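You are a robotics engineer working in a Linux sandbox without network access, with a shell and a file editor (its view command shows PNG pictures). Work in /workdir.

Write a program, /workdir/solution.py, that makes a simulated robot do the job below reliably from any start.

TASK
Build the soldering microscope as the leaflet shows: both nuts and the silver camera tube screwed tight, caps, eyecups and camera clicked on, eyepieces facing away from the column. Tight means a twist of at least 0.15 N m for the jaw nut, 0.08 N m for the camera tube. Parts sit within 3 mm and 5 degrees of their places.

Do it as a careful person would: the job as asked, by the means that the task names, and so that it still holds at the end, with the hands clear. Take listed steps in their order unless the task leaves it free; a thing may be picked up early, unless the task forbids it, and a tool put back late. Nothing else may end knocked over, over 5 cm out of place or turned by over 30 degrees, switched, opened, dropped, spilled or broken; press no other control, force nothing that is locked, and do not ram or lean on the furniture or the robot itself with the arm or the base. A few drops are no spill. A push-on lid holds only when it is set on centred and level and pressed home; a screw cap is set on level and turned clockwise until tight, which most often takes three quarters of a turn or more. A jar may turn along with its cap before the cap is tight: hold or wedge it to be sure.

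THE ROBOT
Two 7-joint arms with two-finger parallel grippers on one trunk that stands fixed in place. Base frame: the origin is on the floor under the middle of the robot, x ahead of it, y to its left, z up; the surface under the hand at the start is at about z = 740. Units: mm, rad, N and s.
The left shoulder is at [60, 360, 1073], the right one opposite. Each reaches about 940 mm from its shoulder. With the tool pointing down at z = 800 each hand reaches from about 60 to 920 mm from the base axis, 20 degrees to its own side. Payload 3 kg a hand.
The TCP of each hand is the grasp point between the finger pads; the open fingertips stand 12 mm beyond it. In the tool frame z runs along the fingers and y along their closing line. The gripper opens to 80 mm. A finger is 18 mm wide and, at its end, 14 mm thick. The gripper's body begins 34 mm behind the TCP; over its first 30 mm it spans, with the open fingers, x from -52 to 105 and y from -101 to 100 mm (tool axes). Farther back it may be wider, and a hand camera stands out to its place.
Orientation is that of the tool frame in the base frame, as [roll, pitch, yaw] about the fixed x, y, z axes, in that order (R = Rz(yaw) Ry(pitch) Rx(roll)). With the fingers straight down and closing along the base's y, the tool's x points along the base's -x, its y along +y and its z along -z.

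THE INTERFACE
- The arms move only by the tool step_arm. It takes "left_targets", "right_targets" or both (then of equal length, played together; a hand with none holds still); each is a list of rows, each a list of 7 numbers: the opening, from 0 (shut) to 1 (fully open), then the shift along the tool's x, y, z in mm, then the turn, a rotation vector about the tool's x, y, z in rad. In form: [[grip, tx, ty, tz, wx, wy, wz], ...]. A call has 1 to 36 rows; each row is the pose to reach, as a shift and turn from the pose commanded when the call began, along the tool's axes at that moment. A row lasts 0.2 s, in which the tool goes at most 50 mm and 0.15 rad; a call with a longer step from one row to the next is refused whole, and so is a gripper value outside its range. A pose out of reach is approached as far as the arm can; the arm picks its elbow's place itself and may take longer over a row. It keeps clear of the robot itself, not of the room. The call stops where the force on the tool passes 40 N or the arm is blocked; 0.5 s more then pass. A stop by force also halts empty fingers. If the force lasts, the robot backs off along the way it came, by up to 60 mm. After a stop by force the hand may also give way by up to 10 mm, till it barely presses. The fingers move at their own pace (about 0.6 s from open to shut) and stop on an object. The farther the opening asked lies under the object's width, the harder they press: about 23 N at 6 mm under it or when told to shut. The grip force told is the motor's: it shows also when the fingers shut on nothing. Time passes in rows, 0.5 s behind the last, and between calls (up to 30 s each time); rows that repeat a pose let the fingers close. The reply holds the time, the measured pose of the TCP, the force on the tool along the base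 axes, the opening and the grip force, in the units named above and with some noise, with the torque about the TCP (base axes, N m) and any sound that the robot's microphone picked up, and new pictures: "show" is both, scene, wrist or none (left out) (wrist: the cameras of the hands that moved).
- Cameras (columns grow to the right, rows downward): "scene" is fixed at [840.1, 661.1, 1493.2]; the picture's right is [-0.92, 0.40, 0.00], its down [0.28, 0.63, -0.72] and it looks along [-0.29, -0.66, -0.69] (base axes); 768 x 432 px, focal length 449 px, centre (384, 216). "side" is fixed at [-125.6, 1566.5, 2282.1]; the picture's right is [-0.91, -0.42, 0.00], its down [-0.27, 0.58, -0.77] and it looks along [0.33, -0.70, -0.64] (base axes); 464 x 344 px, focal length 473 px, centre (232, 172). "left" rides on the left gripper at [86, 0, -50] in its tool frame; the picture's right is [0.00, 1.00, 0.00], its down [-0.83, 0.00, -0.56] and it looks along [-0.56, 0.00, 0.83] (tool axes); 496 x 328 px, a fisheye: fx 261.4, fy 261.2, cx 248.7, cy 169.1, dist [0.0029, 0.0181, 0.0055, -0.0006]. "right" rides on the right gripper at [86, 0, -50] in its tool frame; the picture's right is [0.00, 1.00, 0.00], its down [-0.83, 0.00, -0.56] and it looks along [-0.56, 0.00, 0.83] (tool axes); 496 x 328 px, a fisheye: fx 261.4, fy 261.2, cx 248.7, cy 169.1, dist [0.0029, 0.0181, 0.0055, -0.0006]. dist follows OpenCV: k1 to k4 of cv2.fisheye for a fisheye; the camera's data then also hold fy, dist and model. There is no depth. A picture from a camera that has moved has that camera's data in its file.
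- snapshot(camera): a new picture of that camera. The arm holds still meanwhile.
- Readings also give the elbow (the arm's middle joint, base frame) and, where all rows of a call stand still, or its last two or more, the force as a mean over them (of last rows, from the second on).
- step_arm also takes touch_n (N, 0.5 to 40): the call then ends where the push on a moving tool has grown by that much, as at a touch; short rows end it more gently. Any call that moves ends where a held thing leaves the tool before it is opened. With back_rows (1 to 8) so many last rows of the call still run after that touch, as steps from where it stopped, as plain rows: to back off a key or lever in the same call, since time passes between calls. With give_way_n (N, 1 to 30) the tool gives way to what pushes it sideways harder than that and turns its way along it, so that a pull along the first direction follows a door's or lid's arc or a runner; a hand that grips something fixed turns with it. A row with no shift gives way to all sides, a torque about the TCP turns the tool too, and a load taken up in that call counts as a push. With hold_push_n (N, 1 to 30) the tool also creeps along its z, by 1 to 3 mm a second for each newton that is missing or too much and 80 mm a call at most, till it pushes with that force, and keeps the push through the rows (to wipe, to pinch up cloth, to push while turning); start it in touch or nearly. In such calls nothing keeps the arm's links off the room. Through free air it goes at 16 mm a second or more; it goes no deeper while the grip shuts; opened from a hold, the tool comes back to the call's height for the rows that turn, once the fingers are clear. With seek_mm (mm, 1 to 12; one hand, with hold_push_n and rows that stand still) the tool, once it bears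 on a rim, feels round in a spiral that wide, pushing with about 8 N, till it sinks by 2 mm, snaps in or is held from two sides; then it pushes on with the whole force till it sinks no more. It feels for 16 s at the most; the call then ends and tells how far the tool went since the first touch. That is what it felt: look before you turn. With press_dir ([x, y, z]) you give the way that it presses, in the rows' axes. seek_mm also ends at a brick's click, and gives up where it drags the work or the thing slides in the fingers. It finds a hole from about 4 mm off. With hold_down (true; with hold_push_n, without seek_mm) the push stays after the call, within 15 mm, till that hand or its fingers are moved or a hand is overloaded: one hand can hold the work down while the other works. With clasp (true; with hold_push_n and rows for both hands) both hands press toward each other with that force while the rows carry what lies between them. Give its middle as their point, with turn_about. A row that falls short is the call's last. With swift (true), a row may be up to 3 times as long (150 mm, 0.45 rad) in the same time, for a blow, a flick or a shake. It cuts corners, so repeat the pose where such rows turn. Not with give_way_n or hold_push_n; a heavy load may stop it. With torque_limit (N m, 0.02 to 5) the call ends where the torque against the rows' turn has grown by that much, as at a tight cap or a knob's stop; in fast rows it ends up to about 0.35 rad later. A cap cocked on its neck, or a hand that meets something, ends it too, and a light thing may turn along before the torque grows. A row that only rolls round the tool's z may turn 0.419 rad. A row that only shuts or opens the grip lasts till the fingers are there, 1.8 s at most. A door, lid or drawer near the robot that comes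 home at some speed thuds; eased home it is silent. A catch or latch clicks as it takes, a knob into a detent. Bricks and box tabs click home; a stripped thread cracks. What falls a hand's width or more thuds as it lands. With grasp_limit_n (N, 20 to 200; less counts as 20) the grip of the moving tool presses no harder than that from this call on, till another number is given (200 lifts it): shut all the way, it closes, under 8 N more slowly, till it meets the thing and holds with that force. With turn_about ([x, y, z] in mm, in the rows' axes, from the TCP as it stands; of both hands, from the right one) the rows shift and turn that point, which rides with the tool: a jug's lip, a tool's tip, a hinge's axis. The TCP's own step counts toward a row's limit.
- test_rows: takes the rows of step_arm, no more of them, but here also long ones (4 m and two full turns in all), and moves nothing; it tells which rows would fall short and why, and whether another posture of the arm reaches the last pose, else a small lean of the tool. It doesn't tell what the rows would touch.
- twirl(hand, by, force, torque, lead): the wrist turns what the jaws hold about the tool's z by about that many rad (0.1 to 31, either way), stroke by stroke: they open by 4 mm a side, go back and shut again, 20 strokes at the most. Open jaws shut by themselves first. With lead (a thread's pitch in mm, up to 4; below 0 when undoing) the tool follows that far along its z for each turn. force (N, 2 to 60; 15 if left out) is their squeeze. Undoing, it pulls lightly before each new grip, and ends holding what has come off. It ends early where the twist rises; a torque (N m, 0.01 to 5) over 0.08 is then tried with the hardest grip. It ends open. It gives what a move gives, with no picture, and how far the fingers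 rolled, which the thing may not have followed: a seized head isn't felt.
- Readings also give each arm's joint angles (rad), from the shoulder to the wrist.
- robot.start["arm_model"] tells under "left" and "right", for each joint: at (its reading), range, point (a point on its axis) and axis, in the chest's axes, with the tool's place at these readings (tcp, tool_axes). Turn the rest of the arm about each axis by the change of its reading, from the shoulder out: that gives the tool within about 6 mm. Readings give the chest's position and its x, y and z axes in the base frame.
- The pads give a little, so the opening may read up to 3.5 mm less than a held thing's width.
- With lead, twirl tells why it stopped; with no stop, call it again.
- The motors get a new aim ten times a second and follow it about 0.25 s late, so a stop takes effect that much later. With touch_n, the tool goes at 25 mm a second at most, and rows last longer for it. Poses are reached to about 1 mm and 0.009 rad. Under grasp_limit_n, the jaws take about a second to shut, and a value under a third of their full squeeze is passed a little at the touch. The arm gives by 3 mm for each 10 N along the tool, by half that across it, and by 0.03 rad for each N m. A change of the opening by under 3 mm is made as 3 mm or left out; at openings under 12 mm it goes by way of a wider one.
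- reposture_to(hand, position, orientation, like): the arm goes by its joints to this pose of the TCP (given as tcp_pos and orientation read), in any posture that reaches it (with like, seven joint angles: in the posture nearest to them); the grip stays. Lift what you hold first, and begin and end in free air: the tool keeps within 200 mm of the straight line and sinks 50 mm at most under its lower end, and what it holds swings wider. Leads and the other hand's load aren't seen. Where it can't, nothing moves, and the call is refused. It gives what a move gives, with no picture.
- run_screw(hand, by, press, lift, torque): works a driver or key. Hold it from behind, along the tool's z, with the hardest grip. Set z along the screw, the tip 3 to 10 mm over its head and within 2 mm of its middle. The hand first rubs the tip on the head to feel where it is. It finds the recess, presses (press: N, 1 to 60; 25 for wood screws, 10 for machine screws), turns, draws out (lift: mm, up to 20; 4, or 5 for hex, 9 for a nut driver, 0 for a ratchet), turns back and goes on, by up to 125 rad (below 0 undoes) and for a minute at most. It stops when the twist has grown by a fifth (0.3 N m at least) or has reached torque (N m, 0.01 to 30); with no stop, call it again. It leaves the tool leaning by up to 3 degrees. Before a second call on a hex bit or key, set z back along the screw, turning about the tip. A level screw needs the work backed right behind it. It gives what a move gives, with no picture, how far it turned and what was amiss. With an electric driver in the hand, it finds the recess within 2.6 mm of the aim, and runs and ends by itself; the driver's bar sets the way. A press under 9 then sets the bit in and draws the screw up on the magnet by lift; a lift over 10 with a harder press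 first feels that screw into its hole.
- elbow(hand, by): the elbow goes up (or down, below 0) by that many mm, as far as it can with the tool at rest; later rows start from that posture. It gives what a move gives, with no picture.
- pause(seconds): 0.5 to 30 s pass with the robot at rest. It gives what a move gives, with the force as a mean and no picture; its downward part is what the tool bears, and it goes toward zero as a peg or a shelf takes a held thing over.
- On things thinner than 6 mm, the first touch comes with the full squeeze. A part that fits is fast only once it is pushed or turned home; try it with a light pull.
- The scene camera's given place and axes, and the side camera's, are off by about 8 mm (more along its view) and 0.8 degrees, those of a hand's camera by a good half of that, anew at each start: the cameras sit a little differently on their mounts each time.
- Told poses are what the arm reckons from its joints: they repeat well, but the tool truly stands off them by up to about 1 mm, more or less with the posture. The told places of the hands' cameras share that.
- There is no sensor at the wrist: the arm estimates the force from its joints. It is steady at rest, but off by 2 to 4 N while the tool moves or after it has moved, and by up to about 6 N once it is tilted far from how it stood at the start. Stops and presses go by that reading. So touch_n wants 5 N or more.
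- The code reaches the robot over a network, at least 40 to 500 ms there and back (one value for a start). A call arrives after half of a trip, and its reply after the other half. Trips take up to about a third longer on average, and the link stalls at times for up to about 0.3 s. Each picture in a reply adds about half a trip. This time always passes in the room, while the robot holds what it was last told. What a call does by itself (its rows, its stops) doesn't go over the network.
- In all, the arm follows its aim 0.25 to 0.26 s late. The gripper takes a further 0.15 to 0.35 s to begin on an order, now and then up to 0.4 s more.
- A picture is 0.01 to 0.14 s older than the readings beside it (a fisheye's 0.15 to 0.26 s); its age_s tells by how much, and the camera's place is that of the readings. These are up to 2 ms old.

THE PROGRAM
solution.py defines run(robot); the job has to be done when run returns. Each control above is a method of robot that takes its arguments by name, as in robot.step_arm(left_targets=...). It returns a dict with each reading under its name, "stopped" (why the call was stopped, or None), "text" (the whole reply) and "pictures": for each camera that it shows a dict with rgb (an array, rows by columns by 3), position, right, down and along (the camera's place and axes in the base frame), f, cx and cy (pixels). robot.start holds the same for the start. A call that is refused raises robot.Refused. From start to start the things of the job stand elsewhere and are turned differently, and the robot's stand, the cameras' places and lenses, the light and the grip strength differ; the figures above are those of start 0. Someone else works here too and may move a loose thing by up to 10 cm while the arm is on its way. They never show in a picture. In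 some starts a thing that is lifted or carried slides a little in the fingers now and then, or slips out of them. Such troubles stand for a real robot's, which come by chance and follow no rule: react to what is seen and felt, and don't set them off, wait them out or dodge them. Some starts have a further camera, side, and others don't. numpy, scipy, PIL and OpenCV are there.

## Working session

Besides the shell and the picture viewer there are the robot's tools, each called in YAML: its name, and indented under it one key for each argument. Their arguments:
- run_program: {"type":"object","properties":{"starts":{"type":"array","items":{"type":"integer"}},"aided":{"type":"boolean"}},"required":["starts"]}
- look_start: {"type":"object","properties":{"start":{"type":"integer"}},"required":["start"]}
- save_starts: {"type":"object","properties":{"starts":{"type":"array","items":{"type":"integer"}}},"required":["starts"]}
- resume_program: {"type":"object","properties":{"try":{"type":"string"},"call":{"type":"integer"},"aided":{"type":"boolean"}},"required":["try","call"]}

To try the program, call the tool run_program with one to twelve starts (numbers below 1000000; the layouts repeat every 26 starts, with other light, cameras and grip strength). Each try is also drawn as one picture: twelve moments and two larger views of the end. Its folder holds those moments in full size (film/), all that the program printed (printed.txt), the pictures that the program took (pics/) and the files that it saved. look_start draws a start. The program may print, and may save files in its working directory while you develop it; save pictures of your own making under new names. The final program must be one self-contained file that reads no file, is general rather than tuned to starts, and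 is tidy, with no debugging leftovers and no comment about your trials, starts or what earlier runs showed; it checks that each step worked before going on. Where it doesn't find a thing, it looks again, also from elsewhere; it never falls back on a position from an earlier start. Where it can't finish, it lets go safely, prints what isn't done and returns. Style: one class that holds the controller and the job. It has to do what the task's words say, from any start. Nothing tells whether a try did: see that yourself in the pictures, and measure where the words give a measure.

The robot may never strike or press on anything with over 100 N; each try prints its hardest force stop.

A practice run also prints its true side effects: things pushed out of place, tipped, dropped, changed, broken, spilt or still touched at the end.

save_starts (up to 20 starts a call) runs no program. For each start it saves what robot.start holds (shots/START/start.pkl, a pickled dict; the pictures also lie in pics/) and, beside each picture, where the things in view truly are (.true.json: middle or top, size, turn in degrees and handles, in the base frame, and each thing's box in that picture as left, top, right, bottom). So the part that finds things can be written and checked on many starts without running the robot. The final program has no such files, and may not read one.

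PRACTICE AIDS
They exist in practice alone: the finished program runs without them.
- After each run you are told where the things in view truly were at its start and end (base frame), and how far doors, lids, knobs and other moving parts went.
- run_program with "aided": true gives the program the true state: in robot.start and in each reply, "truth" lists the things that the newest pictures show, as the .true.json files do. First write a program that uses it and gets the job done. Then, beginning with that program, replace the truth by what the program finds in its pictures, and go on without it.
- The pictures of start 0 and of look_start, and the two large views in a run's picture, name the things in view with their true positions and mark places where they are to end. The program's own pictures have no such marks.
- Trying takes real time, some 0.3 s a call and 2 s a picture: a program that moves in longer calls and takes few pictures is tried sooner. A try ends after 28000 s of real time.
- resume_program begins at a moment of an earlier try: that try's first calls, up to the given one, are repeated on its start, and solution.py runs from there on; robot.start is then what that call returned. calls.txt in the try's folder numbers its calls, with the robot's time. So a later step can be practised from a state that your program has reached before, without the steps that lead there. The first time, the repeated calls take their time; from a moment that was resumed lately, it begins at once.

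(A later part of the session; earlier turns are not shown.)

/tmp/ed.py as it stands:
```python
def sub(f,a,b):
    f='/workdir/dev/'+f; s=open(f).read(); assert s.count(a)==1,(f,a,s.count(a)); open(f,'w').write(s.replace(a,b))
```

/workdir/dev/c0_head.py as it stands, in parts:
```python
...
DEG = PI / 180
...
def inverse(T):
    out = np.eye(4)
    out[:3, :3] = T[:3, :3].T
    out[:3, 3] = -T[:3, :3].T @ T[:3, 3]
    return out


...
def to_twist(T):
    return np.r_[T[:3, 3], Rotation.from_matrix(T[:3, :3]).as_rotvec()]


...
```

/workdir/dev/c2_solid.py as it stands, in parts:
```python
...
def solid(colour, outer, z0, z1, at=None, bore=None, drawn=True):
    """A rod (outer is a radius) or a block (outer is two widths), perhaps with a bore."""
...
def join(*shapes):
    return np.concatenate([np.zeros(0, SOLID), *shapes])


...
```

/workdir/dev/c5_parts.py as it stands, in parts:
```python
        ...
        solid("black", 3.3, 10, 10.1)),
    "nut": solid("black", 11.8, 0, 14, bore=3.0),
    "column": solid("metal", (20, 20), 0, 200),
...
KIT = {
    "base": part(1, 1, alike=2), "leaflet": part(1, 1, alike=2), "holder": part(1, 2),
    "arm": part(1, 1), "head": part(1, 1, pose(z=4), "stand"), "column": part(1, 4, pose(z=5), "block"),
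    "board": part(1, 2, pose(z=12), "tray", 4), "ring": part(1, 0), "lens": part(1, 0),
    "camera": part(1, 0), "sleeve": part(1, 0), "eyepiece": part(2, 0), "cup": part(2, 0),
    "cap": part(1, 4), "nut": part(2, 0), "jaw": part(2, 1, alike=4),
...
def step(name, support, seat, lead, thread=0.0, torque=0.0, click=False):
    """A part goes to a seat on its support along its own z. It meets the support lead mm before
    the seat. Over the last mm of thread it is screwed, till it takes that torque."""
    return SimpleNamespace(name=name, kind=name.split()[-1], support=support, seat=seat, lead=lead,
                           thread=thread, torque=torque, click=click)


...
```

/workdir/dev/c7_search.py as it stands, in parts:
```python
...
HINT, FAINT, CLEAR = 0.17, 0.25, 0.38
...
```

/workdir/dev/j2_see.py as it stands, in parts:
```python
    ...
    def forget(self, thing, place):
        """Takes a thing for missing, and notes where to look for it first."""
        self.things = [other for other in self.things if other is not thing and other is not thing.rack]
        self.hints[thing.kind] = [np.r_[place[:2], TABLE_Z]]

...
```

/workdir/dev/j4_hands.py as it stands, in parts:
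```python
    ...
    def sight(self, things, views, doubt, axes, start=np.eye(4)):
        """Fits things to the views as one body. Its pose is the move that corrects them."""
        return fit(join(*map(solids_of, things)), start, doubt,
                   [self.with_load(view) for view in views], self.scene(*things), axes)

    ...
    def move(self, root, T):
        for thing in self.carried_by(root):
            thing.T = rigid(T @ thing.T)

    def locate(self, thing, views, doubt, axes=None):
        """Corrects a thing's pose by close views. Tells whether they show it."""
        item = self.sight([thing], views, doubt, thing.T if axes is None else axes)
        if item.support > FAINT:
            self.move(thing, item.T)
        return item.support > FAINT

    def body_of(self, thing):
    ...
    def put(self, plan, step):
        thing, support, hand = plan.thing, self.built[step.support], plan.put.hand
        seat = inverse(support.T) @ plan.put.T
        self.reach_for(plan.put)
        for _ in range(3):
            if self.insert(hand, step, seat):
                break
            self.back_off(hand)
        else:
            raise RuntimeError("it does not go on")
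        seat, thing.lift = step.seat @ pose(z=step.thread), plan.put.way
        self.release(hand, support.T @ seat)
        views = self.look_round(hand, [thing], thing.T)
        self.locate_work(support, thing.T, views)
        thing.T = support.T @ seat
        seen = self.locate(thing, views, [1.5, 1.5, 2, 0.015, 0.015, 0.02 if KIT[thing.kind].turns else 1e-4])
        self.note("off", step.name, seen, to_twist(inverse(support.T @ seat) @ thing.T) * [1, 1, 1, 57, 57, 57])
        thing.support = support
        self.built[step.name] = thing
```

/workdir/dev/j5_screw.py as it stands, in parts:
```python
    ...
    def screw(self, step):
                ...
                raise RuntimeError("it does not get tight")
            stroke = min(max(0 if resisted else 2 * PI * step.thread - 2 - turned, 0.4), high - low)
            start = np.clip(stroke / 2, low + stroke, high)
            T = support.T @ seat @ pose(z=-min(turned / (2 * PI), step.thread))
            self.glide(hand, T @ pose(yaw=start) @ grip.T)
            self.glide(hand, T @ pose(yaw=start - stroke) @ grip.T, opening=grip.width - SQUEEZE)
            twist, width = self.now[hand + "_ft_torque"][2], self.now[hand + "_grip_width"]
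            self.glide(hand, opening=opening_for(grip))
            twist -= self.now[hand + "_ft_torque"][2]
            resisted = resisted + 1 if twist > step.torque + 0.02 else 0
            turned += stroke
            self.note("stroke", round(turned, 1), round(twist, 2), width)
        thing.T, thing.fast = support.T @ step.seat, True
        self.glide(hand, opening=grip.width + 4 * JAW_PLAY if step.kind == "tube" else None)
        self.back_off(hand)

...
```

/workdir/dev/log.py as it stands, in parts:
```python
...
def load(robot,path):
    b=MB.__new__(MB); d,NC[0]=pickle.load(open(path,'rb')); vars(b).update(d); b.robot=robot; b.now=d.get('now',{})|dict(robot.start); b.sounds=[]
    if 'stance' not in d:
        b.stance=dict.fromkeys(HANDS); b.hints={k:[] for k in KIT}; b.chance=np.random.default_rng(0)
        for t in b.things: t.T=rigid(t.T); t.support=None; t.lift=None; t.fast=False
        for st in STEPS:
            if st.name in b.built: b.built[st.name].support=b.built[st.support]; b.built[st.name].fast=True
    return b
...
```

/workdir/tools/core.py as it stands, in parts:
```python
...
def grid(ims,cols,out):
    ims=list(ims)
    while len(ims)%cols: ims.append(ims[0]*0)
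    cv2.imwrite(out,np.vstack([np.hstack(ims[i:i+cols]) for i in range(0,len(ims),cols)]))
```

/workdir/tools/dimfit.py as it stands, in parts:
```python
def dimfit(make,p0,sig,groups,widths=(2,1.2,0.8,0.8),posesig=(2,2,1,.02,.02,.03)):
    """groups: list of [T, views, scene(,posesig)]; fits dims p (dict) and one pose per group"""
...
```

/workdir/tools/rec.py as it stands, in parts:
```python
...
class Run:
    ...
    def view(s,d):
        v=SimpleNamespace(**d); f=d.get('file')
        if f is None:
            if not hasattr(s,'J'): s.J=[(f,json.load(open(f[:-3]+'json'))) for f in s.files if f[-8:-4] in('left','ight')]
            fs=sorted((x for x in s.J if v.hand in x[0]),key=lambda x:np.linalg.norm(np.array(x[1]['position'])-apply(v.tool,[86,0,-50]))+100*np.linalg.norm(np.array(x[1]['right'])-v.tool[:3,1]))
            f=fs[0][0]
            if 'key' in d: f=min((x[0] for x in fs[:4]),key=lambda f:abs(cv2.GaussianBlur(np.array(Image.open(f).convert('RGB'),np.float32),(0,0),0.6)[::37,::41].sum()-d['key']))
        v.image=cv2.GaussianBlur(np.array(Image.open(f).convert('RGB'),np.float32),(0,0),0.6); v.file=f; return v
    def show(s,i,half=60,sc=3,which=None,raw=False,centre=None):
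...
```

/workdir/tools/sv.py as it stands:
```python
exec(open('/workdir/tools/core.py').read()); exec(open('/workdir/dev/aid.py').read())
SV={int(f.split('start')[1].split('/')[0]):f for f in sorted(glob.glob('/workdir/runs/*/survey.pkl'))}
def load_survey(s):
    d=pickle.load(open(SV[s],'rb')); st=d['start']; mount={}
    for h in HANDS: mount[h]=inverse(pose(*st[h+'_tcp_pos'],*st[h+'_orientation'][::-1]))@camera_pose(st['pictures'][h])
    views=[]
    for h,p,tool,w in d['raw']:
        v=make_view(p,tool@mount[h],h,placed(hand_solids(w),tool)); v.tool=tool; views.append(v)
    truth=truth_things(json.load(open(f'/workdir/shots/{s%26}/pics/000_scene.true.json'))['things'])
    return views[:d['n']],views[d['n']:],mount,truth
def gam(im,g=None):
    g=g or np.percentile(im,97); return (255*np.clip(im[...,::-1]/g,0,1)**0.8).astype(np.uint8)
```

```bash
cd /workdir; cat dev/c0_head.py dev/c2_solid.py dev/c4_hand.py dev/c7_search.py; cat tools/core.py | tail -40
```

```text
"""Builds the soldering microscope with two arms, guided by the hand cameras."""

from itertools import product
from types import SimpleNamespace

import cv2
import numpy as np
from scipy import ndimage
from scipy.sparse import csgraph
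from scipy.spatial.transform import Rotation
from scipy.stats import qmc

PI = np.pi
DEG = PI / 180
TABLE_Z = 740.0
HANDS = ("left", "right")


# ---------------------------------------------------------------- poses

def pose(x=0.0, y=0.0, z=0.0, yaw=0.0, pitch=0.0, roll=0.0):
    """A 4 x 4 pose with R = Rz(yaw) Ry(pitch) Rx(roll)."""
    cy, sy, cp, sp = np.cos(yaw), np.sin(yaw), np.cos(pitch), np.sin(pitch)
    cr, sr = np.cos(roll), np.sin(roll)
    return np.array([[cy * cp, cy * sp * sr - sy * cr, cy * sp * cr + sy * sr, x],
                     [sy * cp, sy * sp * sr + cy * cr, sy * sp * cr - cy * sr, y],
                     [-sp, cp * sr, cp * cr, z],
                     [0.0, 0.0, 0.0, 1.0]])


def inverse(T):
    out = np.eye(4)
    out[:3, :3] = T[:3, :3].T
    out[:3, 3] = -T[:3, :3].T @ T[:3, 3]
    return out


def rigid(T):
    """The nearest pose with square unit axes."""
    u, _, vt = np.linalg.svd(T[:3, :3])
    out = np.array(T, float)
    out[:3, :3] = u @ vt
    return out


def frame(axes, origin):
    return rigid(np.vstack([np.c_[np.transpose(axes), origin], [0, 0, 0, 1]]))


def apply(T, points):
    return np.asarray(points, float) @ T[:3, :3].T + T[:3, 3]


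def from_twist(twist):
    """The pose for a shift and a rotation vector."""
    T = np.eye(4)
    T[:3, :3] = Rotation.from_rotvec(twist[3:]).as_matrix()
    T[:3, 3] = twist[:3]
    return T


def to_twist(T):
    return np.r_[T[:3, 3], Rotation.from_matrix(T[:3, :3]).as_rotvec()]


def shifted(T, shift):
    """The pose moved along the base axes."""
    out = T.copy()
    out[:3, 3] += shift
    return out


def unit(v):
    v = np.asarray(v, float)
    return v / (np.linalg.norm(v, axis=-1, keepdims=True) + 1e-12)


def dot(a, b):
    return (a * b).sum(-1)


def wrap(angle, period=2 * PI):
    return (angle + period / 2) % period - period / 2


def heading(T):
    return np.arctan2(T[1, 0], T[0, 0])


def angle_between(a, b):
    return np.arccos(np.clip(dot(unit(a), unit(b)), -1, 1))


TOOL_DOWN = pose(pitch=PI)


# ---------------------------------------------------------------- solids

SOLID = np.dtype([("T", float, (4, 4)), ("half", float, 3), ("round", bool), ("bore", float, 2),
                  ("round_bore", bool), ("colour", float, 3), ("vague", bool), ("drawn", bool)])

# Colours are relative to the bench top. Metal mirrors its surroundings, so its colour is vague.
COLOURS = {
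    "bench": (1.0, 1.0, 1.0), "cream": (1.6, 1.52, 1.3), "white": (1.65, 1.6, 1.45),
    "black": (0.34, 0.33, 0.31), "foam": (0.52, 0.51, 0.49), "blue": (0.25, 0.45, 0.95),
    "cyan": (0.3, 0.95, 1.1), "green": (0.3, 0.7, 0.35), "red": (1.3, 0.25, 0.22),
    "glass": (0.42, 0.66, 0.85), "metal": (1.15, 1.15, 1.1), "unknown": (1.0, 1.0, 1.0),
}


def solid(colour, outer, z0, z1, at=None, bore=None, drawn=True):
    """A rod (outer is a radius) or a block (outer is two widths), perhaps with a bore."""
    s = np.zeros(1, SOLID)
    s["T"] = (np.eye(4) if at is None else at) @ pose(z=(z0 + z1) / 2)
    s["round"] = np.isscalar(outer)
    s["half"][0, :2] = outer if np.isscalar(outer) else np.divide(outer, 2)
    s["half"][0, 2] = (z1 - z0) / 2
    if bore is not None:
        s["round_bore"] = np.isscalar(bore)
        s["bore"] = bore if np.isscalar(bore) else np.divide(bore, 2)
    s["colour"] = COLOURS[colour]
    s["vague"] = colour in ("metal", "unknown")
    s["drawn"] = drawn
    return s


def join(*shapes):
    return np.concatenate([np.zeros(0, SOLID), *shapes])


def placed(shape, T):
    out = shape.copy()
    out["T"] = T @ shape["T"]
    return out


def prism_span(o, d, half, is_round):
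    """Where rays enter and leave endless upright prisms."""
    low, high = (-half - o) / d, (half - o) / d
    enter, leave = np.minimum(low, high).max(1), np.maximum(low, high).min(1)
    a, b = dot(d, d), dot(o, d)
    square = b * b - a * (dot(o, o) - half[:, 0] ** 2)
    root = np.where(square > 0, np.sqrt(abs(square)), -1e6)
    return np.where(is_round, (-b - root) / a, enter), np.where(is_round, (-b + root) / a, leave)


def cast(solids, origin, rays):
    """For each ray the distance, the solid, its surface normal and whether that is in a bore."""
    centre = solids["T"][:, :3, 3] - origin
    along = rays @ centre.T
    reach = dot(solids["half"], solids["half"])
    ray, which = np.nonzero((dot(centre, centre) - along ** 2 < reach) & (along > -np.sqrt(reach)))
    R = solids["T"][which, :3, :3]
    half, bore = solids["half"][which], solids["bore"][which]
    o = -np.einsum("nji,nj->ni", R, centre[which])
    d = np.einsum("nji,nj->ni", R, rays[ray]) + 1e-9
    enter, leave = prism_span(o[:, :2], d[:, :2], half[:, :2], solids["round"][which])
    low, high = (-half[:, 2] - o[:, 2]) / d[:, 2], (half[:, 2] - o[:, 2]) / d[:, 2]
    on_end = np.minimum(low, high) > enter
    enter, leave = np.maximum(enter, np.minimum(low, high)), np.minimum(leave, np.maximum(low, high))
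    bore_in, bore_out = prism_span(o[:, :2], d[:, :2], bore, solids["round_bore"][which])
    in_bore = (bore[:, 0] > 0) & (bore_in < enter) & (enter < bore_out)
    enter = np.where(in_bore, bore_out, enter)
    hits = np.flatnonzero((enter < leave) & (enter > 0))
    hits = hits[np.argsort(-enter[hits])]
    first = np.full(len(rays), -1)
    first[ray[hits]] = hits
    found, k = first >= 0, first[first >= 0]
    spot = o[k, :2] + d[k, :2] * enter[k, None]
    is_round = np.where(in_bore[k], solids["round_bore"][which[k]], solids["round"][which[k]])
    share = abs(spot) / np.where(in_bore[k, None], bore[k], half[k, :2])
    wall = np.where(is_round[:, None], unit(spot), np.sign(spot) * (share >= share[:, ::-1]))
    local = np.c_[np.where(in_bore[k, None], -wall, wall), np.zeros(len(k))]
    ends = on_end[k] & ~in_bore[k]
    local[ends] = -np.sign(d[k][ends, 2:]) * [0, 0, 1]
    depth, index = np.full(len(rays), 1e5), np.full(len(rays), -1)
    normal, inside = np.zeros((len(rays), 3)), np.zeros(len(rays), bool)
    depth[found], index[found], inside[found] = enter[k], which[k], in_bore[k]
    normal[found] = np.einsum("nij,nj->ni", R[k], local)
    return depth, index, normal, inside


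def shade(solids, origin, rays):
    """The expected colour along each ray, whether it is vague, and the distance."""
    depth, index, normal, inside = cast(solids, origin, rays)
    light = (0.7 + 0.3 * normal[:, 2]) * np.where(inside, 0.6, 1.0)
    return solids["colour"][index] * light[:, None], solids["vague"][index] | (index < 0), depth


def extents(solids):
    """How far each solid reaches from its middle along the base axes."""
    return np.einsum("nij,nj->ni", abs(solids["T"][:, :3, :3]), solids["half"])


def tops(solids):
    return solids["T"][:, 2, 3] + extents(solids)[:, 2]


def distances(solids, points):
    """The signed distance of each point from the nearest solid; bores count as filled."""
    points = np.asarray(points, float)
    best = np.full(points.shape[:-1], 1e3)
    low, high = points.reshape(-1, 3).min(0), points.reshape(-1, 3).max(0)
    centre, extent = solids["T"][:, :3, 3], extents(solids)
    for s in solids[((centre - extent < high + 130) & (centre + extent > low - 130)).all(1)]:
        x, y, z = np.moveaxis(abs((points - s["T"][:3, 3]) @ s["T"][:3, :3]), -1, 0)
        z = z - s["half"][2]
        if s["round"]:
            x, y = np.hypot(x, y) - s["half"][0], -1e3
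        else:
            x, y = x - s["half"][0], y - s["half"][1]
        outside = np.sqrt(np.maximum(x, 0) ** 2 + np.maximum(y, 0) ** 2 + np.maximum(z, 0) ** 2)
        best = np.minimum(best, outside + np.minimum(np.maximum(np.maximum(x, y), z), 0))
    return best


def rim_points(half, is_round, spacing):
    """Points on the outline of a cross-section, scaled to unit size, and their tangents."""
    if is_round:
        count = max(10, int(2 * PI * half[0] / spacing))
        a = np.arange(count) * 2 * PI / count
        return np.c_[np.cos(a), np.sin(a)], np.c_[-np.sin(a), np.cos(a)]
    points, tangents = [], []
    for k in (0, 1):
        run = spread(half[k], spacing)
        for side in (-1, 1):
            points.append(np.roll(np.c_[run, np.full(len(run), side)], k, 1))
            tangents.append(np.tile(np.roll([1.0, 0.0], k), (len(run), 1)))
    return np.vstack(points), np.vstack(tangents)


def spread(half, spacing):
    count = int(np.clip(2 * half / spacing, 1, 30))
    return (np.arange(count) + 0.5) * 2 / count - 1


def edge_points(solids, eye, spacing):
    """Points on the edges and outlines of solids as seen from the eye, and their tangents."""
    points, tangents, source = [], [], []
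    for k, s in enumerate(solids):
        if not s["drawn"]:
            continue
        seen_from = apply(inverse(s["T"]), eye)
        sections = [(s["half"][:2], s["round"])]
        if s["bore"][0] > 0:
            sections.append((s["bore"], s["round_bore"]))
        for is_bore, (half, is_round) in enumerate(sections):
            rim, along = rim_points(half, is_round, spacing)
            ends = (-1, 1) if s["half"][2] > 0.3 else (np.sign(seen_from[2]),)
            spots = [np.c_[rim, np.full(len(rim), end)] for end in ends]
            ways = [np.c_[along, np.zeros(len(rim))] for _ in ends]
            corners = [(-1, -1), (-1, 1), (1, -1), (1, 1)]
            if is_round:
                off = np.arccos(min(1.0, half[0] / (np.hypot(*seen_from[:2]) + 1e-9)))
                a = np.arctan2(seen_from[1], seen_from[0]) + np.array([-off, off])
                corners = np.c_[np.cos(a), np.sin(a)]
            if not is_bore and s["half"][2] > 1.2:
                run = spread(s["half"][2], spacing)
                spots += [np.c_[np.tile(corner, (len(run), 1)), run] for corner in corners]
                ways += [np.tile([0.0, 0.0, 1.0], (len(run), 1)) for _ in corners]
            spots = np.vstack(spots)
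            points.append(apply(s["T"], spots * np.r_[half, s["half"][2]]))
            tangents.append(np.vstack(ways) @ s["T"][:3, :3].T)
            source.append(np.c_[spots, np.full(len(spots), k), np.full(len(spots), is_bore)])
    return np.vstack(points), np.vstack(tangents), np.vstack(source)



# ---------------------------------------------------------------- the robot's body

def hand_solids(opening):
    """The fingers and the gripper's body in the tool frame."""
    parts = [solid("unknown", (40, 204), -64, -34)]
    for side in (-1, 1):
        parts += [solid("unknown", (18.5, 14.5), -8, 12, pose(0, side * (opening / 2 + 7.25))),
                  solid("unknown", (20, 19), -21, -8, pose(0, side * (opening / 2 + 12.5))),
                  solid("unknown", (22, 19), -34, -21, pose(0, side * (opening / 2 + 18)))]
    return join(*parts)


def surface_points(solids, spacing):
    points = []
    for s in solids:
        runs = [np.linspace(-1, 1, int(np.ceil(2 * half / spacing)) + 1) for half in s["half"]]
        grid = np.stack(np.meshgrid(*runs), -1).reshape(-1, 3)
        grid = grid[abs(grid).max(1) > 0.999]
        if s["round"]:
            grid[:, :2] = unit(grid[:, :2]) * abs(grid[:, :2]).max(1, keepdims=True)
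        points.append(apply(s["T"], grid * s["half"]))
    return np.vstack(points)


WRIST_POINTS = np.vstack([
    surface_points(join(solid("unknown", (62, 204), -105, -64), solid("unknown", 50, -150, -105),
                        solid("unknown", (45, 12), -100, -72, pose(50))), 22),
    surface_points(join(solid("unknown", (33, 36), -82, -45, pose(-36)),
                        solid("unknown", (40, 30), -86, -47, pose(89))), 12)])


def hand_points(opening):
    """Points all over the gripper and its camera, the body's first and the fingers' second."""
    solids = hand_solids(opening)
    return np.vstack([WRIST_POINTS, surface_points(solids[:1], 12)]), surface_points(solids[1:], 9)


BALL_RADII = np.array([85, 80, 80, 75, 70, 55, 55, 65, 60, 75])


def arm_balls(arm, q):
    """The centres of balls that cover the links, from the upper arm down, and the tool poses."""
    points, axes, tools = arm_links(arm, q)
    shoulder, elbow, wrist = points[:, 0], points[:, 3], points[:, 4]
    fore, flange = wrist - elbow, tools[:, :3, 3] - 160 * tools[:, :3, 2]
    centres = [(shoulder + elbow) / 2, elbow - 40 * axes[:, 3], elbow + 40 * axes[:, 3],
               elbow + 0.3 * fore, elbow + 0.6 * fore, wrist - 70 * axes[:, 5],
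               wrist + 70 * axes[:, 5], wrist, flange - 70 * tools[:, :3, 2], flange]
    return np.stack(centres, 1), tools


# ---------------------------------------------------------------- searching the bench

# The share of a shape's edges that has to show: to be worth a closer look, to count as seen where
# it is expected, and to count as found.
HINT, FAINT, CLEAR = 0.17, 0.25, 0.38

SEARCH_ORDER = (("column", "head", "arm", "holder", "board"),
                ("sleeve", "eyepiece", "ring", "camera", "lens", "cup", "cap", "nut"), ("jaw", "tube"))


def bench_grid(bounds, cell):
    x, y = np.meshgrid(np.arange(*bounds[:2], cell), np.arange(*bounds[2:], cell), indexing="ij")
    return np.stack([x, y, np.full(x.shape, TABLE_Z)], -1).astype(np.float32)


def search_image(view):
    """The picture's logarithm, with a fourth layer that is 1 where the hand is not in the way."""
    if not hasattr(view, "layers"):
        rows, columns = view.image.shape[:2]
        pixels = np.stack(np.meshgrid(np.arange(2, columns, 4), np.arange(2, rows, 4)), -1)
        free = cast(view.blockers, view.T[:3, 3], pixel_rays(view, pixels.reshape(-1, 2)))[1] < 0
        free = ndimage.binary_erosion(free.reshape(pixels.shape[:2]), iterations=3, border_value=1)
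        view.layers = np.dstack([cv2.GaussianBlur(np.log(view.image + 25), (0, 0), 0.9),
                                 cv2.resize(free.astype(np.float32), (columns, rows))])
    return view.layers


def edge_map(views, grid):
    """Over a level grid, the edges that the views agree on: complex numbers at twice their angle."""
    total, count = np.zeros(grid.shape[:2], np.complex64), np.zeros(grid.shape[:2], np.float32)
    for view in views:
        near = np.linalg.norm(grid[..., :2] - view.T[:2, 3], axis=-1) < 1.3 * (view.T[2, 3] - TABLE_Z)
        if near.any():
            part = np.ix_(near.any(1), near.any(0))
            pixels = project(view, grid[part])
            flat = sample(search_image(view), pixels)
            seen = near[part] & in_picture(view, pixels, 5) & (flat[..., 3] > 0.9)
            slope = cv2.Sobel(flat, -1, 0, 1)[..., :3] + 1j * cv2.Sobel(flat, -1, 1, 0)[..., :3]
            total[part] += seen * (slope ** 2).sum(-1) / ((abs(slope) ** 2).sum(-1) + 0.35)
            count[part] += seen
    return total / (count + 0.7)


def outline(shape):
    """The level edges that a shape on the bench shows from all round: points, angles and weights."""
    found = []
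    for bearing in np.arange(0.3, 2 * PI, PI / 3):
        camera = pose(0, 0, TABLE_Z, bearing, -0.5) @ pose(z=470, roll=PI)
        blank = {"rgb": np.zeros((500, 500, 3)), "f": 330, "cx": 250, "cy": 250}
        found.append(visible_edges(make_view(blank, camera), placed(shape, pose(z=TABLE_Z)), BENCH, 2.0))
    points, tangents, trust = (np.concatenate([getattr(e, name) for e in found])
                               for name in ("points", "tangents", "trust"))
    heights = np.round((points[:, 2] - TABLE_Z) / 4).astype(int).clip(0)
    trust = trust * (abs(tangents[:, 2]) < 0.6) * (heights < 55)
    shares = np.bincount(heights, trust) / trust.sum()
    keep = (trust > 0) & np.isin(heights, np.argsort(-shares)[:6]) & (shares[heights] > 0.03)
    normals = np.arctan2(tangents[:, 1], tangents[:, 0]) + PI / 2
    return points[keep, :2], 4 * heights[keep], normals[keep], trust[keep] / trust[keep].sum()


def likely_poses(shape, turns, views, bounds, maps, count, scene):
    """The free places on the bench where the edges in the views look most like the shape's."""
    points, heights, normals, weights = outline(shape)
    middle = (points.min(0) + points.max(0)) / 2
    radius = np.linalg.norm(points - middle, axis=1).max()
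    cell = 2.5 if radius < 50 else 5.0
    grid, half = bench_grid(bounds, cell), int(radius / cell) + 2
    for height in set(heights):
        if (height, cell) not in maps:
            maps[height, cell] = edge_map(views, grid + np.float32([0, 0, height]))
    steps = int(np.ceil(2 * PI / turns * radius / (1.6 * cell))) if turns else 1
    best, best_yaw = np.zeros(grid.shape[:2]), np.zeros(grid.shape[:2])
    for yaw in np.arange(steps) * 2 * PI / max(turns, 1) / steps:
        cells = np.round((points - middle) @ pose(yaw=yaw)[:2, :2].T / cell).astype(int) + half
        score = 0
        for height in set(heights):
            kernel, level = np.zeros((2 * half + 1,) * 2, np.complex64), heights == height
            np.add.at(kernel, tuple(cells[level].T), weights[level] * np.exp(2j * (normals[level] + yaw)))
            for part in (np.real, np.imag):
                score = score + cv2.filter2D(part(maps[height, cell]), -1, part(kernel),
                                             borderType=cv2.BORDER_CONSTANT)
        best_yaw[score > best], best = yaw, np.maximum(best, score)
    best *= distances(scene, grid + [0, 0, 8]) > 6
    peaks = np.argwhere((best == ndimage.maximum_filter(best, int(radius / cell) + 3)) & (best > 0.08))
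    peaks = sorted(map(tuple, peaks), key=lambda peak: -best[peak])[:count]
    return [pose(*grid[peak], best_yaw[peak]) @ pose(*-middle) for peak in peaks if best[peak] > 0.35 * best.max()]


def best_views(views, point, count):
    """The views that have a point nearest and in sight."""
    def remoteness(view):
        pixel = project(view, point)[None]
        hidden = not in_picture(view, pixel[0], 10) or sample(search_image(view), pixel)[0, 3] < 0.5
        return np.linalg.norm(point - view.T[:3, 3]) + 1000 * hidden
    return sorted(views, key=remoteness)[:count]


def bench_corner(views):
    """The pose of the bench's near right corner, from the two long straight edges that meet there."""
    grid = bench_grid((120, 1000, -850, 500), 2.5)
    edges = edge_map(views, grid)
    lines = []
    for yaw in np.arange(-10, 10.1, 0.5) * DEG:
        spot = np.round(apply(pose(yaw=-yaw), grid)[..., :2] / 2.5).astype(int) + 600
        along = np.real(edges * np.exp(-2j * yaw))
        near = np.bincount(spot[..., 0].ravel(), (along * (grid[..., 0] < 600)).ravel())
        ahead = (spot[..., 0] > near.argmax()) & (grid[..., 1] < -440)
        right = np.bincount(spot[..., 1].ravel(), (-along * ahead).ravel())
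        near, right = (ndimage.gaussian_filter1d(sums, 1.0) for sums in (near, right))
        lines.append((near.max() + right.max(), yaw, near.argmax(), right.argmax()))
    _, yaw, x, y = max(lines)
    return pose(yaw=yaw) @ pose(2.5 * (x - 600), 2.5 * (y - 600), TABLE_Z)
import glob,pickle,json,sys,time,os
for f in sorted(glob.glob('/workdir/dev/c[0-8]_*.py')): exec(compile(open(f).read(),f,'exec'))
np.set_printoptions(precision=2,suppress=True,linewidth=170)
def overlay(view,solids,others,centre,half,s,edges=None,gain=1.0,all_=False,label=''):
    u=project(view,np.array(centre,float))
    M=np.array([[s,0,s*(half-u[0])],[0,s,s*(half-u[1])]])
    o=cv2.warpAffine(view.image[...,::-1],M,(int(2*half*s),)*2,flags=cv2.INTER_CUBIC)
    o=(255*np.clip(o*gain/np.percentile(view.image,97),0,1)**0.8).astype(np.uint8).copy()
    if solids is not None and len(solids):
        eye=view.T[:3,3]
        if all_:
            P,_,_=edge_points(solids,eye,1.5); k=cast(join(solids,others,view.blockers),eye,unit(P-eye))[0]>np.linalg.norm(P-eye,axis=1)-1; uv=project(view,P[k])
        else: uv=visible_edges(view,solids,others).pixels
        for p in uv: cv2.circle(o,tuple(np.round(((p-u+half)*s)*16).astype(int).tolist()),10,(0,255,0),-1,cv2.LINE_AA,4)
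    o=cv2.rotate(o,cv2.ROTATE_180)
    cv2.putText(o,label,(2,14),cv2.FONT_HERSHEY_SIMPLEX,0.5,(0,255,255),1)
    return o
def grid(ims,cols,out):
    ims=list(ims)
    while len(ims)%cols: ims.append(ims[0]*0)
    cv2.imwrite(out,np.vstack([np.hstack(ims[i:i+cols]) for i in range(0,len(ims),cols)]))
```

```bash
cd /workdir; export OMP_NUM_THREADS=1 OPENBLAS_NUM_THREADS=1; cat > /tmp/a.py <<'E'
exec(open('/workdir/tools/rec.py').read()); exec(open('/workdir/tools/dimfit.py').read())
for n in ('009','010','011'):
    try:
        r=Run(n)
        print(n,[(i,x['who'],x['kind'],round(x['support'],2)) for i,x in enumerate(r.R) if 'nut' in x['kind']])
    except Exception as e: print(n,e)
E
python /tmp/a.py; ls runs/004_start0 | head -50; cat tools/crops.py
```

```text
009 []
010 [(32, 'locate', 'nut', np.float64(0.59)), (33, 'locate', 'nut', np.float64(0.6)), (34, 'gauge', 'nut', np.float64(0.37)), (35, 'gauge', 'nut', np.float64(0.41)), (38, 'gauge', 'nut', np.float64(0.41)), (39, 'locate', 'nut', np.float64(0.53)), (40, 'locate', 'nut', np.float64(0.69)), (41, 'locate', 'nut', np.float64(0.7)), (42, 'gauge', 'nut', np.float64(0.4)), (43, 'gauge', 'nut', np.float64(0.49)), (46, 'gauge', 'nut', np.float64(0.44)), (47, 'locate', 'nut', np.float64(0.39))]
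011 [(0, 'locate', 'nut', np.float64(0.64)), (1, 'locate', 'nut', np.float64(0.7)), (2, 'gauge', 'nut', np.float64(0.38)), (3, 'gauge', 'nut', np.float64(0.4)), (6, 'gauge', 'nut', np.float64(0.41)), (7, 'locate', 'nut', np.float64(0.58)), (8, 'locate', 'nut', np.float64(0.64)), (9, 'locate', 'nut', np.float64(0.64)), (10, 'gauge', 'nut', np.float64(0.35)), (11, 'gauge', 'nut', np.float64(0.4)), (14, 'gauge', 'nut', np.float64(0.42)), (15, 'locate', 'nut', np.float64(0.55))]
calls.txt
film
film.png
pics
printed.txt
solution.py
v000.pkl
v001.pkl
v002.pkl
v003.pkl
v004.pkl
v005.pkl
v006.pkl
v007.pkl
v008.pkl
v009.pkl
v010.pkl
v011.pkl
v012.pkl
v013.pkl
v014.pkl
v015.pkl
v016.pkl
v017.pkl
v018.pkl
v019.pkl
v020.pkl
v021.pkl
v022.pkl
v023.pkl
v024.pkl
v025.pkl
v026.pkl
v027.pkl
v028.pkl
v029.pkl
v030.pkl
v031.pkl
v032.pkl
v033.pkl
v034.pkl
v035.pkl
v036.pkl
v037.pkl
v038.pkl
v039.pkl
v040.pkl
v041.pkl
v042.pkl
v043.pkl
import sys,pickle,cv2,numpy as np
sys.path.insert(0,'tools')
from geo import *
def crop(run,k,half=70,s=3.2,gain=1.6):
    r,h,name,t=pickle.load(open(f'{run}/v{k:03d}.pkl','rb'))
    p=r['pictures'][h]; c=Cam(p); u=c.proj(t)
    im=p['rgb'][...,::-1].astype(np.float32)
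    M=np.array([[s,0,s*(half-u[0])],[0,s,s*(half-u[1])]])
    o=cv2.warpAffine(im,M,(int(2*half*s),)*2,flags=cv2.INTER_CUBIC)
    o=(255*np.clip(o*gain/255,0,1)**0.75).astype(np.uint8)
    o=cv2.rotate(o,cv2.ROTATE_180)
    cv2.putText(o,f'{k} {name}',(2,14),cv2.FONT_HERSHEY_SIMPLEX,0.5,(0,255,255),1)
    return o
if __name__=='__main__':
    run,out,cols,half,s=sys.argv[1:6]; cols=int(cols)
    ims=[crop(run,int(k),int(half),float(s),1.3) for k in sys.argv[6:]]
    while len(ims)%cols: ims.append(ims[0]*0)
    cv2.imwrite(out,np.vstack([np.hstack(ims[i:i+cols]) for i in range(0,len(ims),cols)]))
```

```bash
cd /workdir; export OMP_NUM_THREADS=1 OPENBLAS_NUM_THREADS=1; cat > /tmp/a.py <<'E'
exec(open('/workdir/tools/rec.py').read()); exec(open('/workdir/tools/dimfit.py').read())
r=Run('010')
ims=r.show(33,45,4,None,True)+r.show(38,45,4,None,True)+r.show(39,45,4,None,True)+r.show(47,45,4,[0],True)+r.show(43,45,4,[1],True)
print(len(ims))
grid(ims[:16],4,'/workdir/view/a.png')
E
python /tmp/a.py
```

```text
18
```

View /workdir/view/a.png

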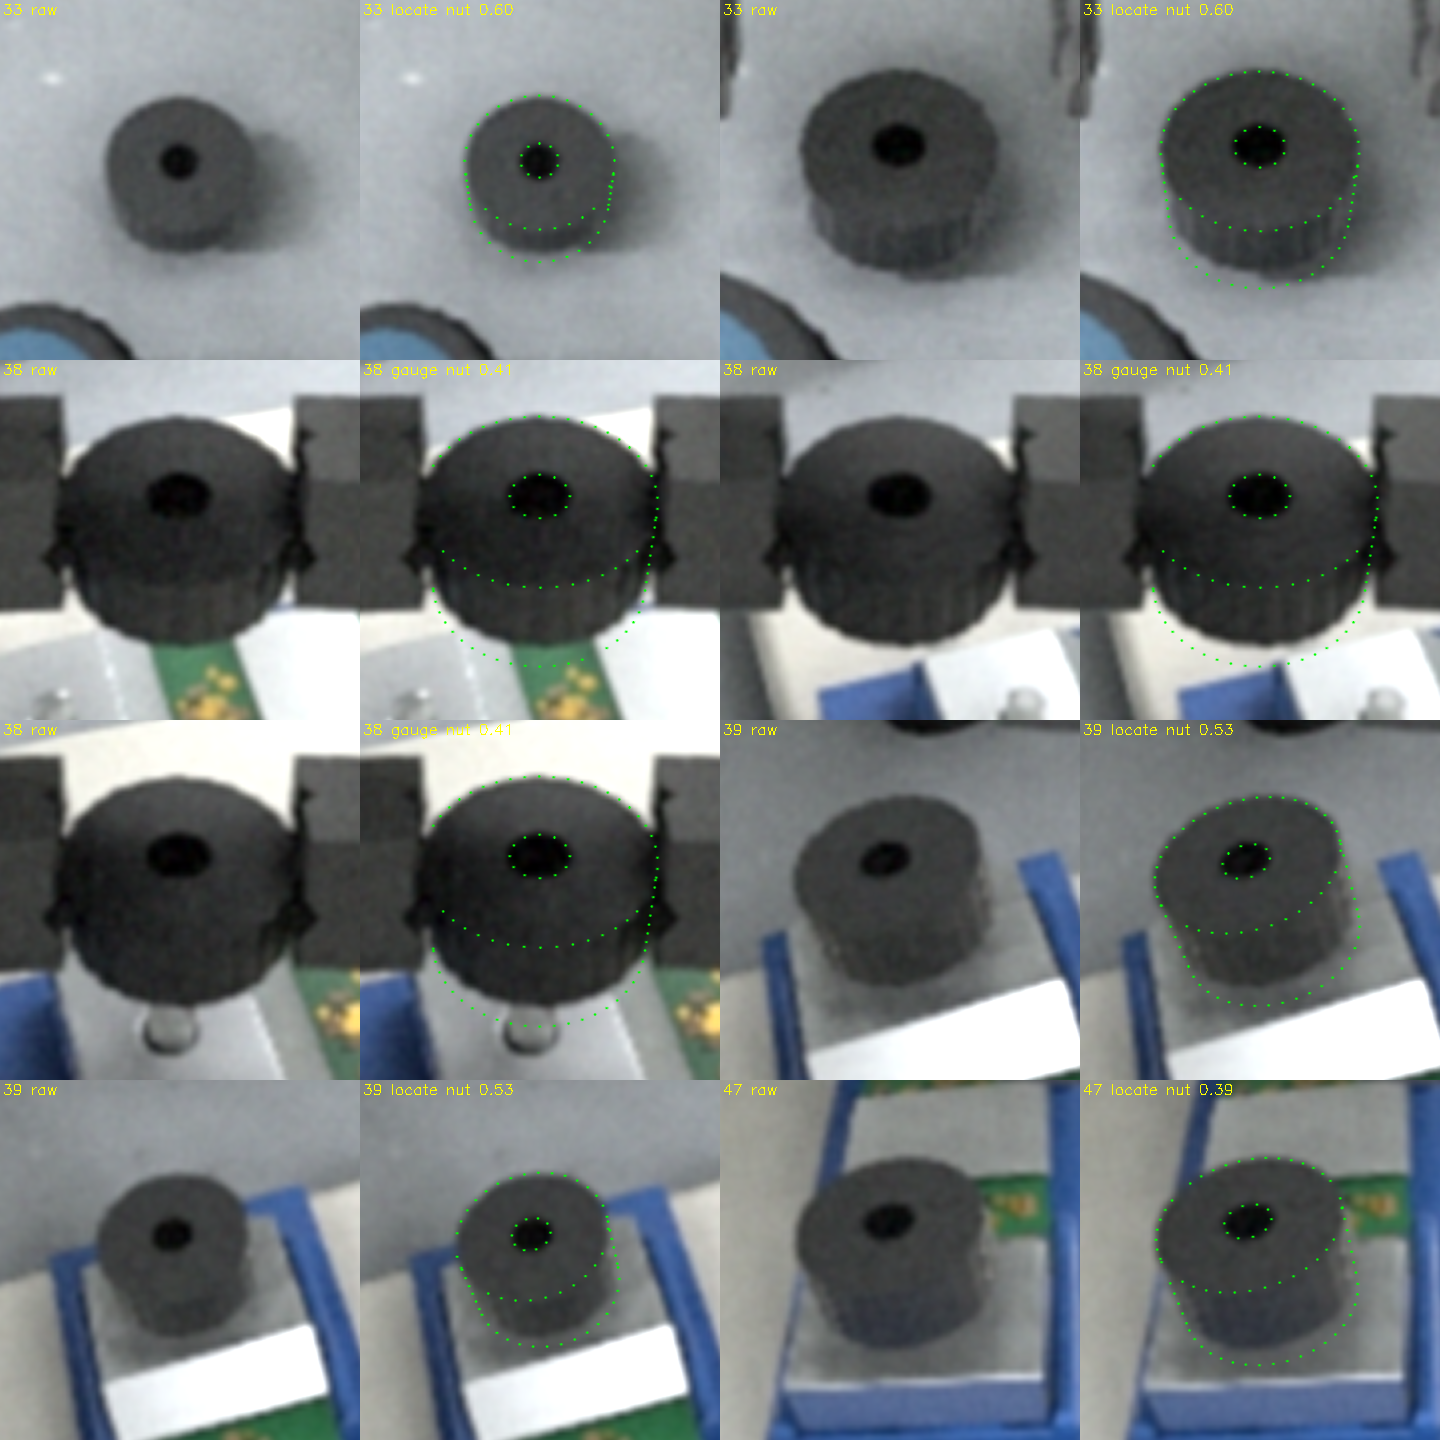

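```bash
cd /workdir; export OMP_NUM_THREADS=1 OPENBLAS_NUM_THREADS=1; cat > /tmp/a.py <<'E'
exec(open('/workdir/tools/rec.py').read()); exec(open('/workdir/tools/dimfit.py').read())
G=[]
for n,ids in (('010',[33,41,39,47,38,46]),('011',[1,9,7,15]),('025',[1])):
    r=Run(n)
    for i in ids:
        x=r.R[i]; G.append([x['T'].copy(),[r.view(d) for d in x['views']],x['scene'],(1,1,0.3,.004,.004,1e-4)])
mk=lambda p: solid('black',p['r'],p['z0'],p['z1'],bore=p['b'])
dimfit(mk,dict(r=11.8,z0=3.5,z1=14,b=3.0),dict(r=.5,z0=1.5,z1=.5,b=.5),G)
ims=[]
for n in ('010','011','013','014','021','022','024'):
    r=Run(n); seen={}
    for i,x in enumerate(r.R):
        if x['who']=='gauge' and x['kind'] not in seen and x['doubt'][0]<1.6: seen[x['kind']]=i
    print(n,{k:(i,round(float(r.R[i]['support']),2)) for k,i in seen.items()})
E
python /tmp/a.py
```

```text
support 0.65 r=11.84(0.03) z0=3.91(0.26) z1=14.04(0.23) b=3.12(0.04)
010 {'holder': (2, 0.51), 'board': (10, 0.73), 'jaw': (18, 0.71), 'nut': (34, 0.37)}
011 {'nut': (2, 0.38)}
013 {'column': (2, 0.49), 'sleeve': (10, 0.74), 'arm': (18, 0.48), 'cap': (26, 0.54), 'ring': (34, 0.36), 'lens': (42, 0.43), 'head': (50, 0.32)}
014 {'cap': (2, 0.53), 'ring': (14, 0.34), 'lens': (26, 0.43), 'head': (38, 0.32)}
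021 {'camera': (41, 0.47), 'eyepiece': (53, 0.44), 'cup': (77, 0.25)}
022 {'camera': (2, 0.43), 'eyepiece': (14, 0.43), 'cup': (38, 0.26)}
024 {'cup': (2, 0.28)}
```

```bash
cd /workdir; export OMP_NUM_THREADS=1 OPENBLAS_NUM_THREADS=1; cat > /tmp/a.py <<'E'
exec(open('/workdir/tools/rec.py').read())
ims=[]
for n,i,h in (('013',34,110),('013',42,110),('013',50,130),('021',41,110),('021',53,110),('024',2,110),('013',26,110),('010',2,130)):
    ims+=Run(n).show(i,h,180/h,[0],True)
grid(ims,4,'/workdir/view/a.png')
E
python /tmp/a.py
```

```text
(no output)
```

View /workdir/view/a.png

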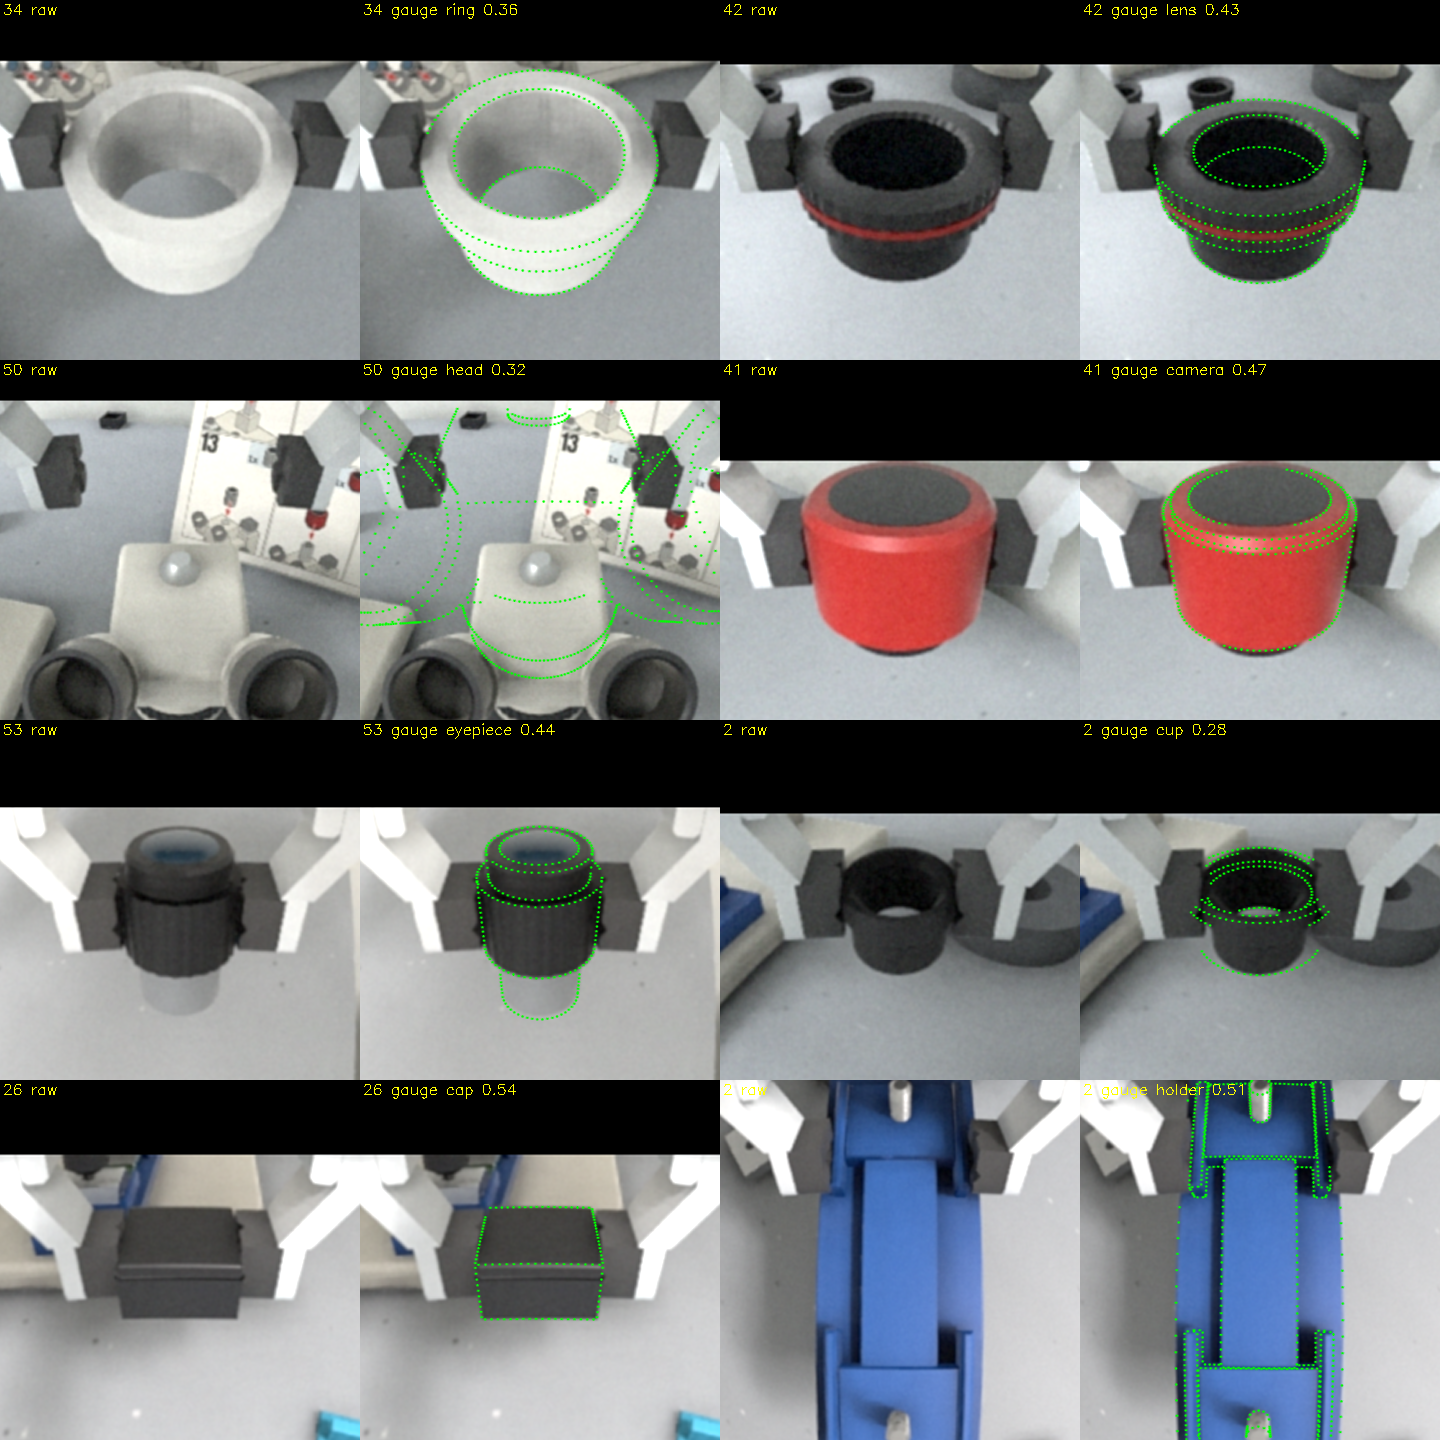

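```bash
cd /workdir; cat > /tmp/e.py <<'E'
exec(open('tools/ed.py').read())
sub('c5_parts','''    "nut": solid("black", 11.8, 0, 14, bore=3.0),''','''    "nut": join(solid("black", 7.0, 0, 4, drawn=False), solid("black", 11.8, 4, 14, bore=3.1)),''')
sub('j4_hands','''        seen = self.locate(thing, views, [1.5, 1.5, 2, 0.015, 0.015, 0.02 if KIT[thing.kind].turns else 1e-4])
        self.note("off", step.name, seen, to_twist(inverse(support.T @ seat) @ thing.T) * [1, 1, 1, 57, 57, 57])
        thing.support = support
''','''        doubt = [1.5, 1.5, 2, 0.015, 0.015, 0.02 if KIT[thing.kind].turns else 1e-4]
        if not self.locate(thing, views, doubt, needed=HINT):
            self.forget(thing, thing.T[:3, 3])
            raise RuntimeError("it has not stayed in its place")
        off = to_twist(inverse(support.T @ seat) @ thing.T)
        self.note("off", step.name, off * [1, 1, 1, 57, 57, 57])
        if not thing.fast and (np.linalg.norm(off[:3]) > 3 + 1.5 * step.click or np.linalg.norm(off[3:]) > 5 * DEG):
            raise RuntimeError("it does not sit right")
        thing.support = support
''')
sub('j4_hands','''    def locate(self, thing, views, doubt, axes=None):
        """Corrects a thing's pose by close views. Tells whether they show it."""
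        item = self.sight([thing], views, doubt, thing.T if axes is None else axes)
        if item.support > FAINT:
            self.move(thing, item.T)
        return item.support > FAINT
''','''    def locate(self, thing, views, doubt, axes=None, needed=FAINT):
        """Corrects a thing's pose by close views. Tells whether they show it."""
        item = self.sight([thing], views, doubt, thing.T if axes is None else axes)
        if item.support > needed:
            self.move(thing, item.T)
        return item.support > needed
''')
sub('j5_screw','''            twist -= self.now[hand + "_ft_torque"][2]
''','''            if width < grip.width - 4:
                del self.built[step.name]
                self.forget(thing, T[:3, 3])
                raise RuntimeError("it has come off its stud")
            twist -= self.now[hand + "_ft_torque"][2]
''')
E
python /tmp/e.py; cat tools/ed.py; cat tools/build.sh; python - <<'E'
import json
d=json.load(open('/workdir/shots/0/pics/000_scene.true.json'))
print(d.keys()); 
for t in d['things'][:4]: print(t)
E
```

```text
def sub(f,a,b):
    f='/workdir/dev/'+f; s=open(f).read(); assert s.count(a)==1,(f,a,s.count(a)); open(f,'w').write(s.replace(a,b))
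#!/bin/bash
# build.sh [extra files]: concatenates the pieces into solution.py
cd /workdir; cat dev/c[0-8]_*.py dev/j[0-9]_*.py "$@" > solution.py; python -m py_compile solution.py && wc -l solution.py
dict_keys(['time_s', 'things'])
{'name': 'microscope base', 'centre': [581.0, -29.0, 775.0], 'size': [170.0, 240.0, 70.0], 'yaw': -87.0, 'tilt': 0, 'foot_top_z': [740.0, 810.0], 'box': [305, 189, 427, 270]}
{'name': 'board holder', 'centre': [540.0, 263.0, 758.0], 'size': [154.0, 52.0, 36.0], 'yaw': 55.0, 'tilt': 0, 'foot_top_z': [740.0, 776.0], 'box': [423, 284, 457, 358]}
{'name': 'phone circuit board', 'centre': [411.0, 151.0, 754.0], 'size': [62.0, 34.0, 4.0], 'yaw': -99.0, 'tilt': 0, 'foot_top_z': [752.0, 756.0], 'box': [455, 245, 480, 269]}
{'name': 'holder jaw', 'centre': [541.0, 398.0, 745.0], 'size': [32.0, 34.0, 10.0], 'yaw': 149.0, 'tilt': 0, 'foot_top_z': [740.0, 750.0], 'box': [469, 368, 488, 390]}Traceback (most recent call last):
  File "/tmp/e.py", line 2, in <module>
    sub('c5_parts','''    "nut": solid("black", 11.8, 0, 14, bore=3.0),''','''    "nut": join(solid("black", 7.0, 0, 4, drawn=False), solid("black", 11.8, 4, 14, bore=3.1)),''')
    ~~~^^^^^^^^^^^^^^^^^^^^^^^^^^^^^^^^^^^^^^^^^^^^^^^^^^^^^^^^^^^^^^^^^^^^^^^^^^^^^^^^^^^^^^^^^^^^^^^^^^^^^^^^^^^^^^^^^^^^^^^^^^^^^^^^^^^^^^^^^^^^^^^^^^^^^^^^^^^^^^^^^^^^^^^^^^
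  File "<string>", line 2, in sub
FileNotFoundError: [Errno 2] No such file or directory: '/workdir/dev/c5_parts'
```

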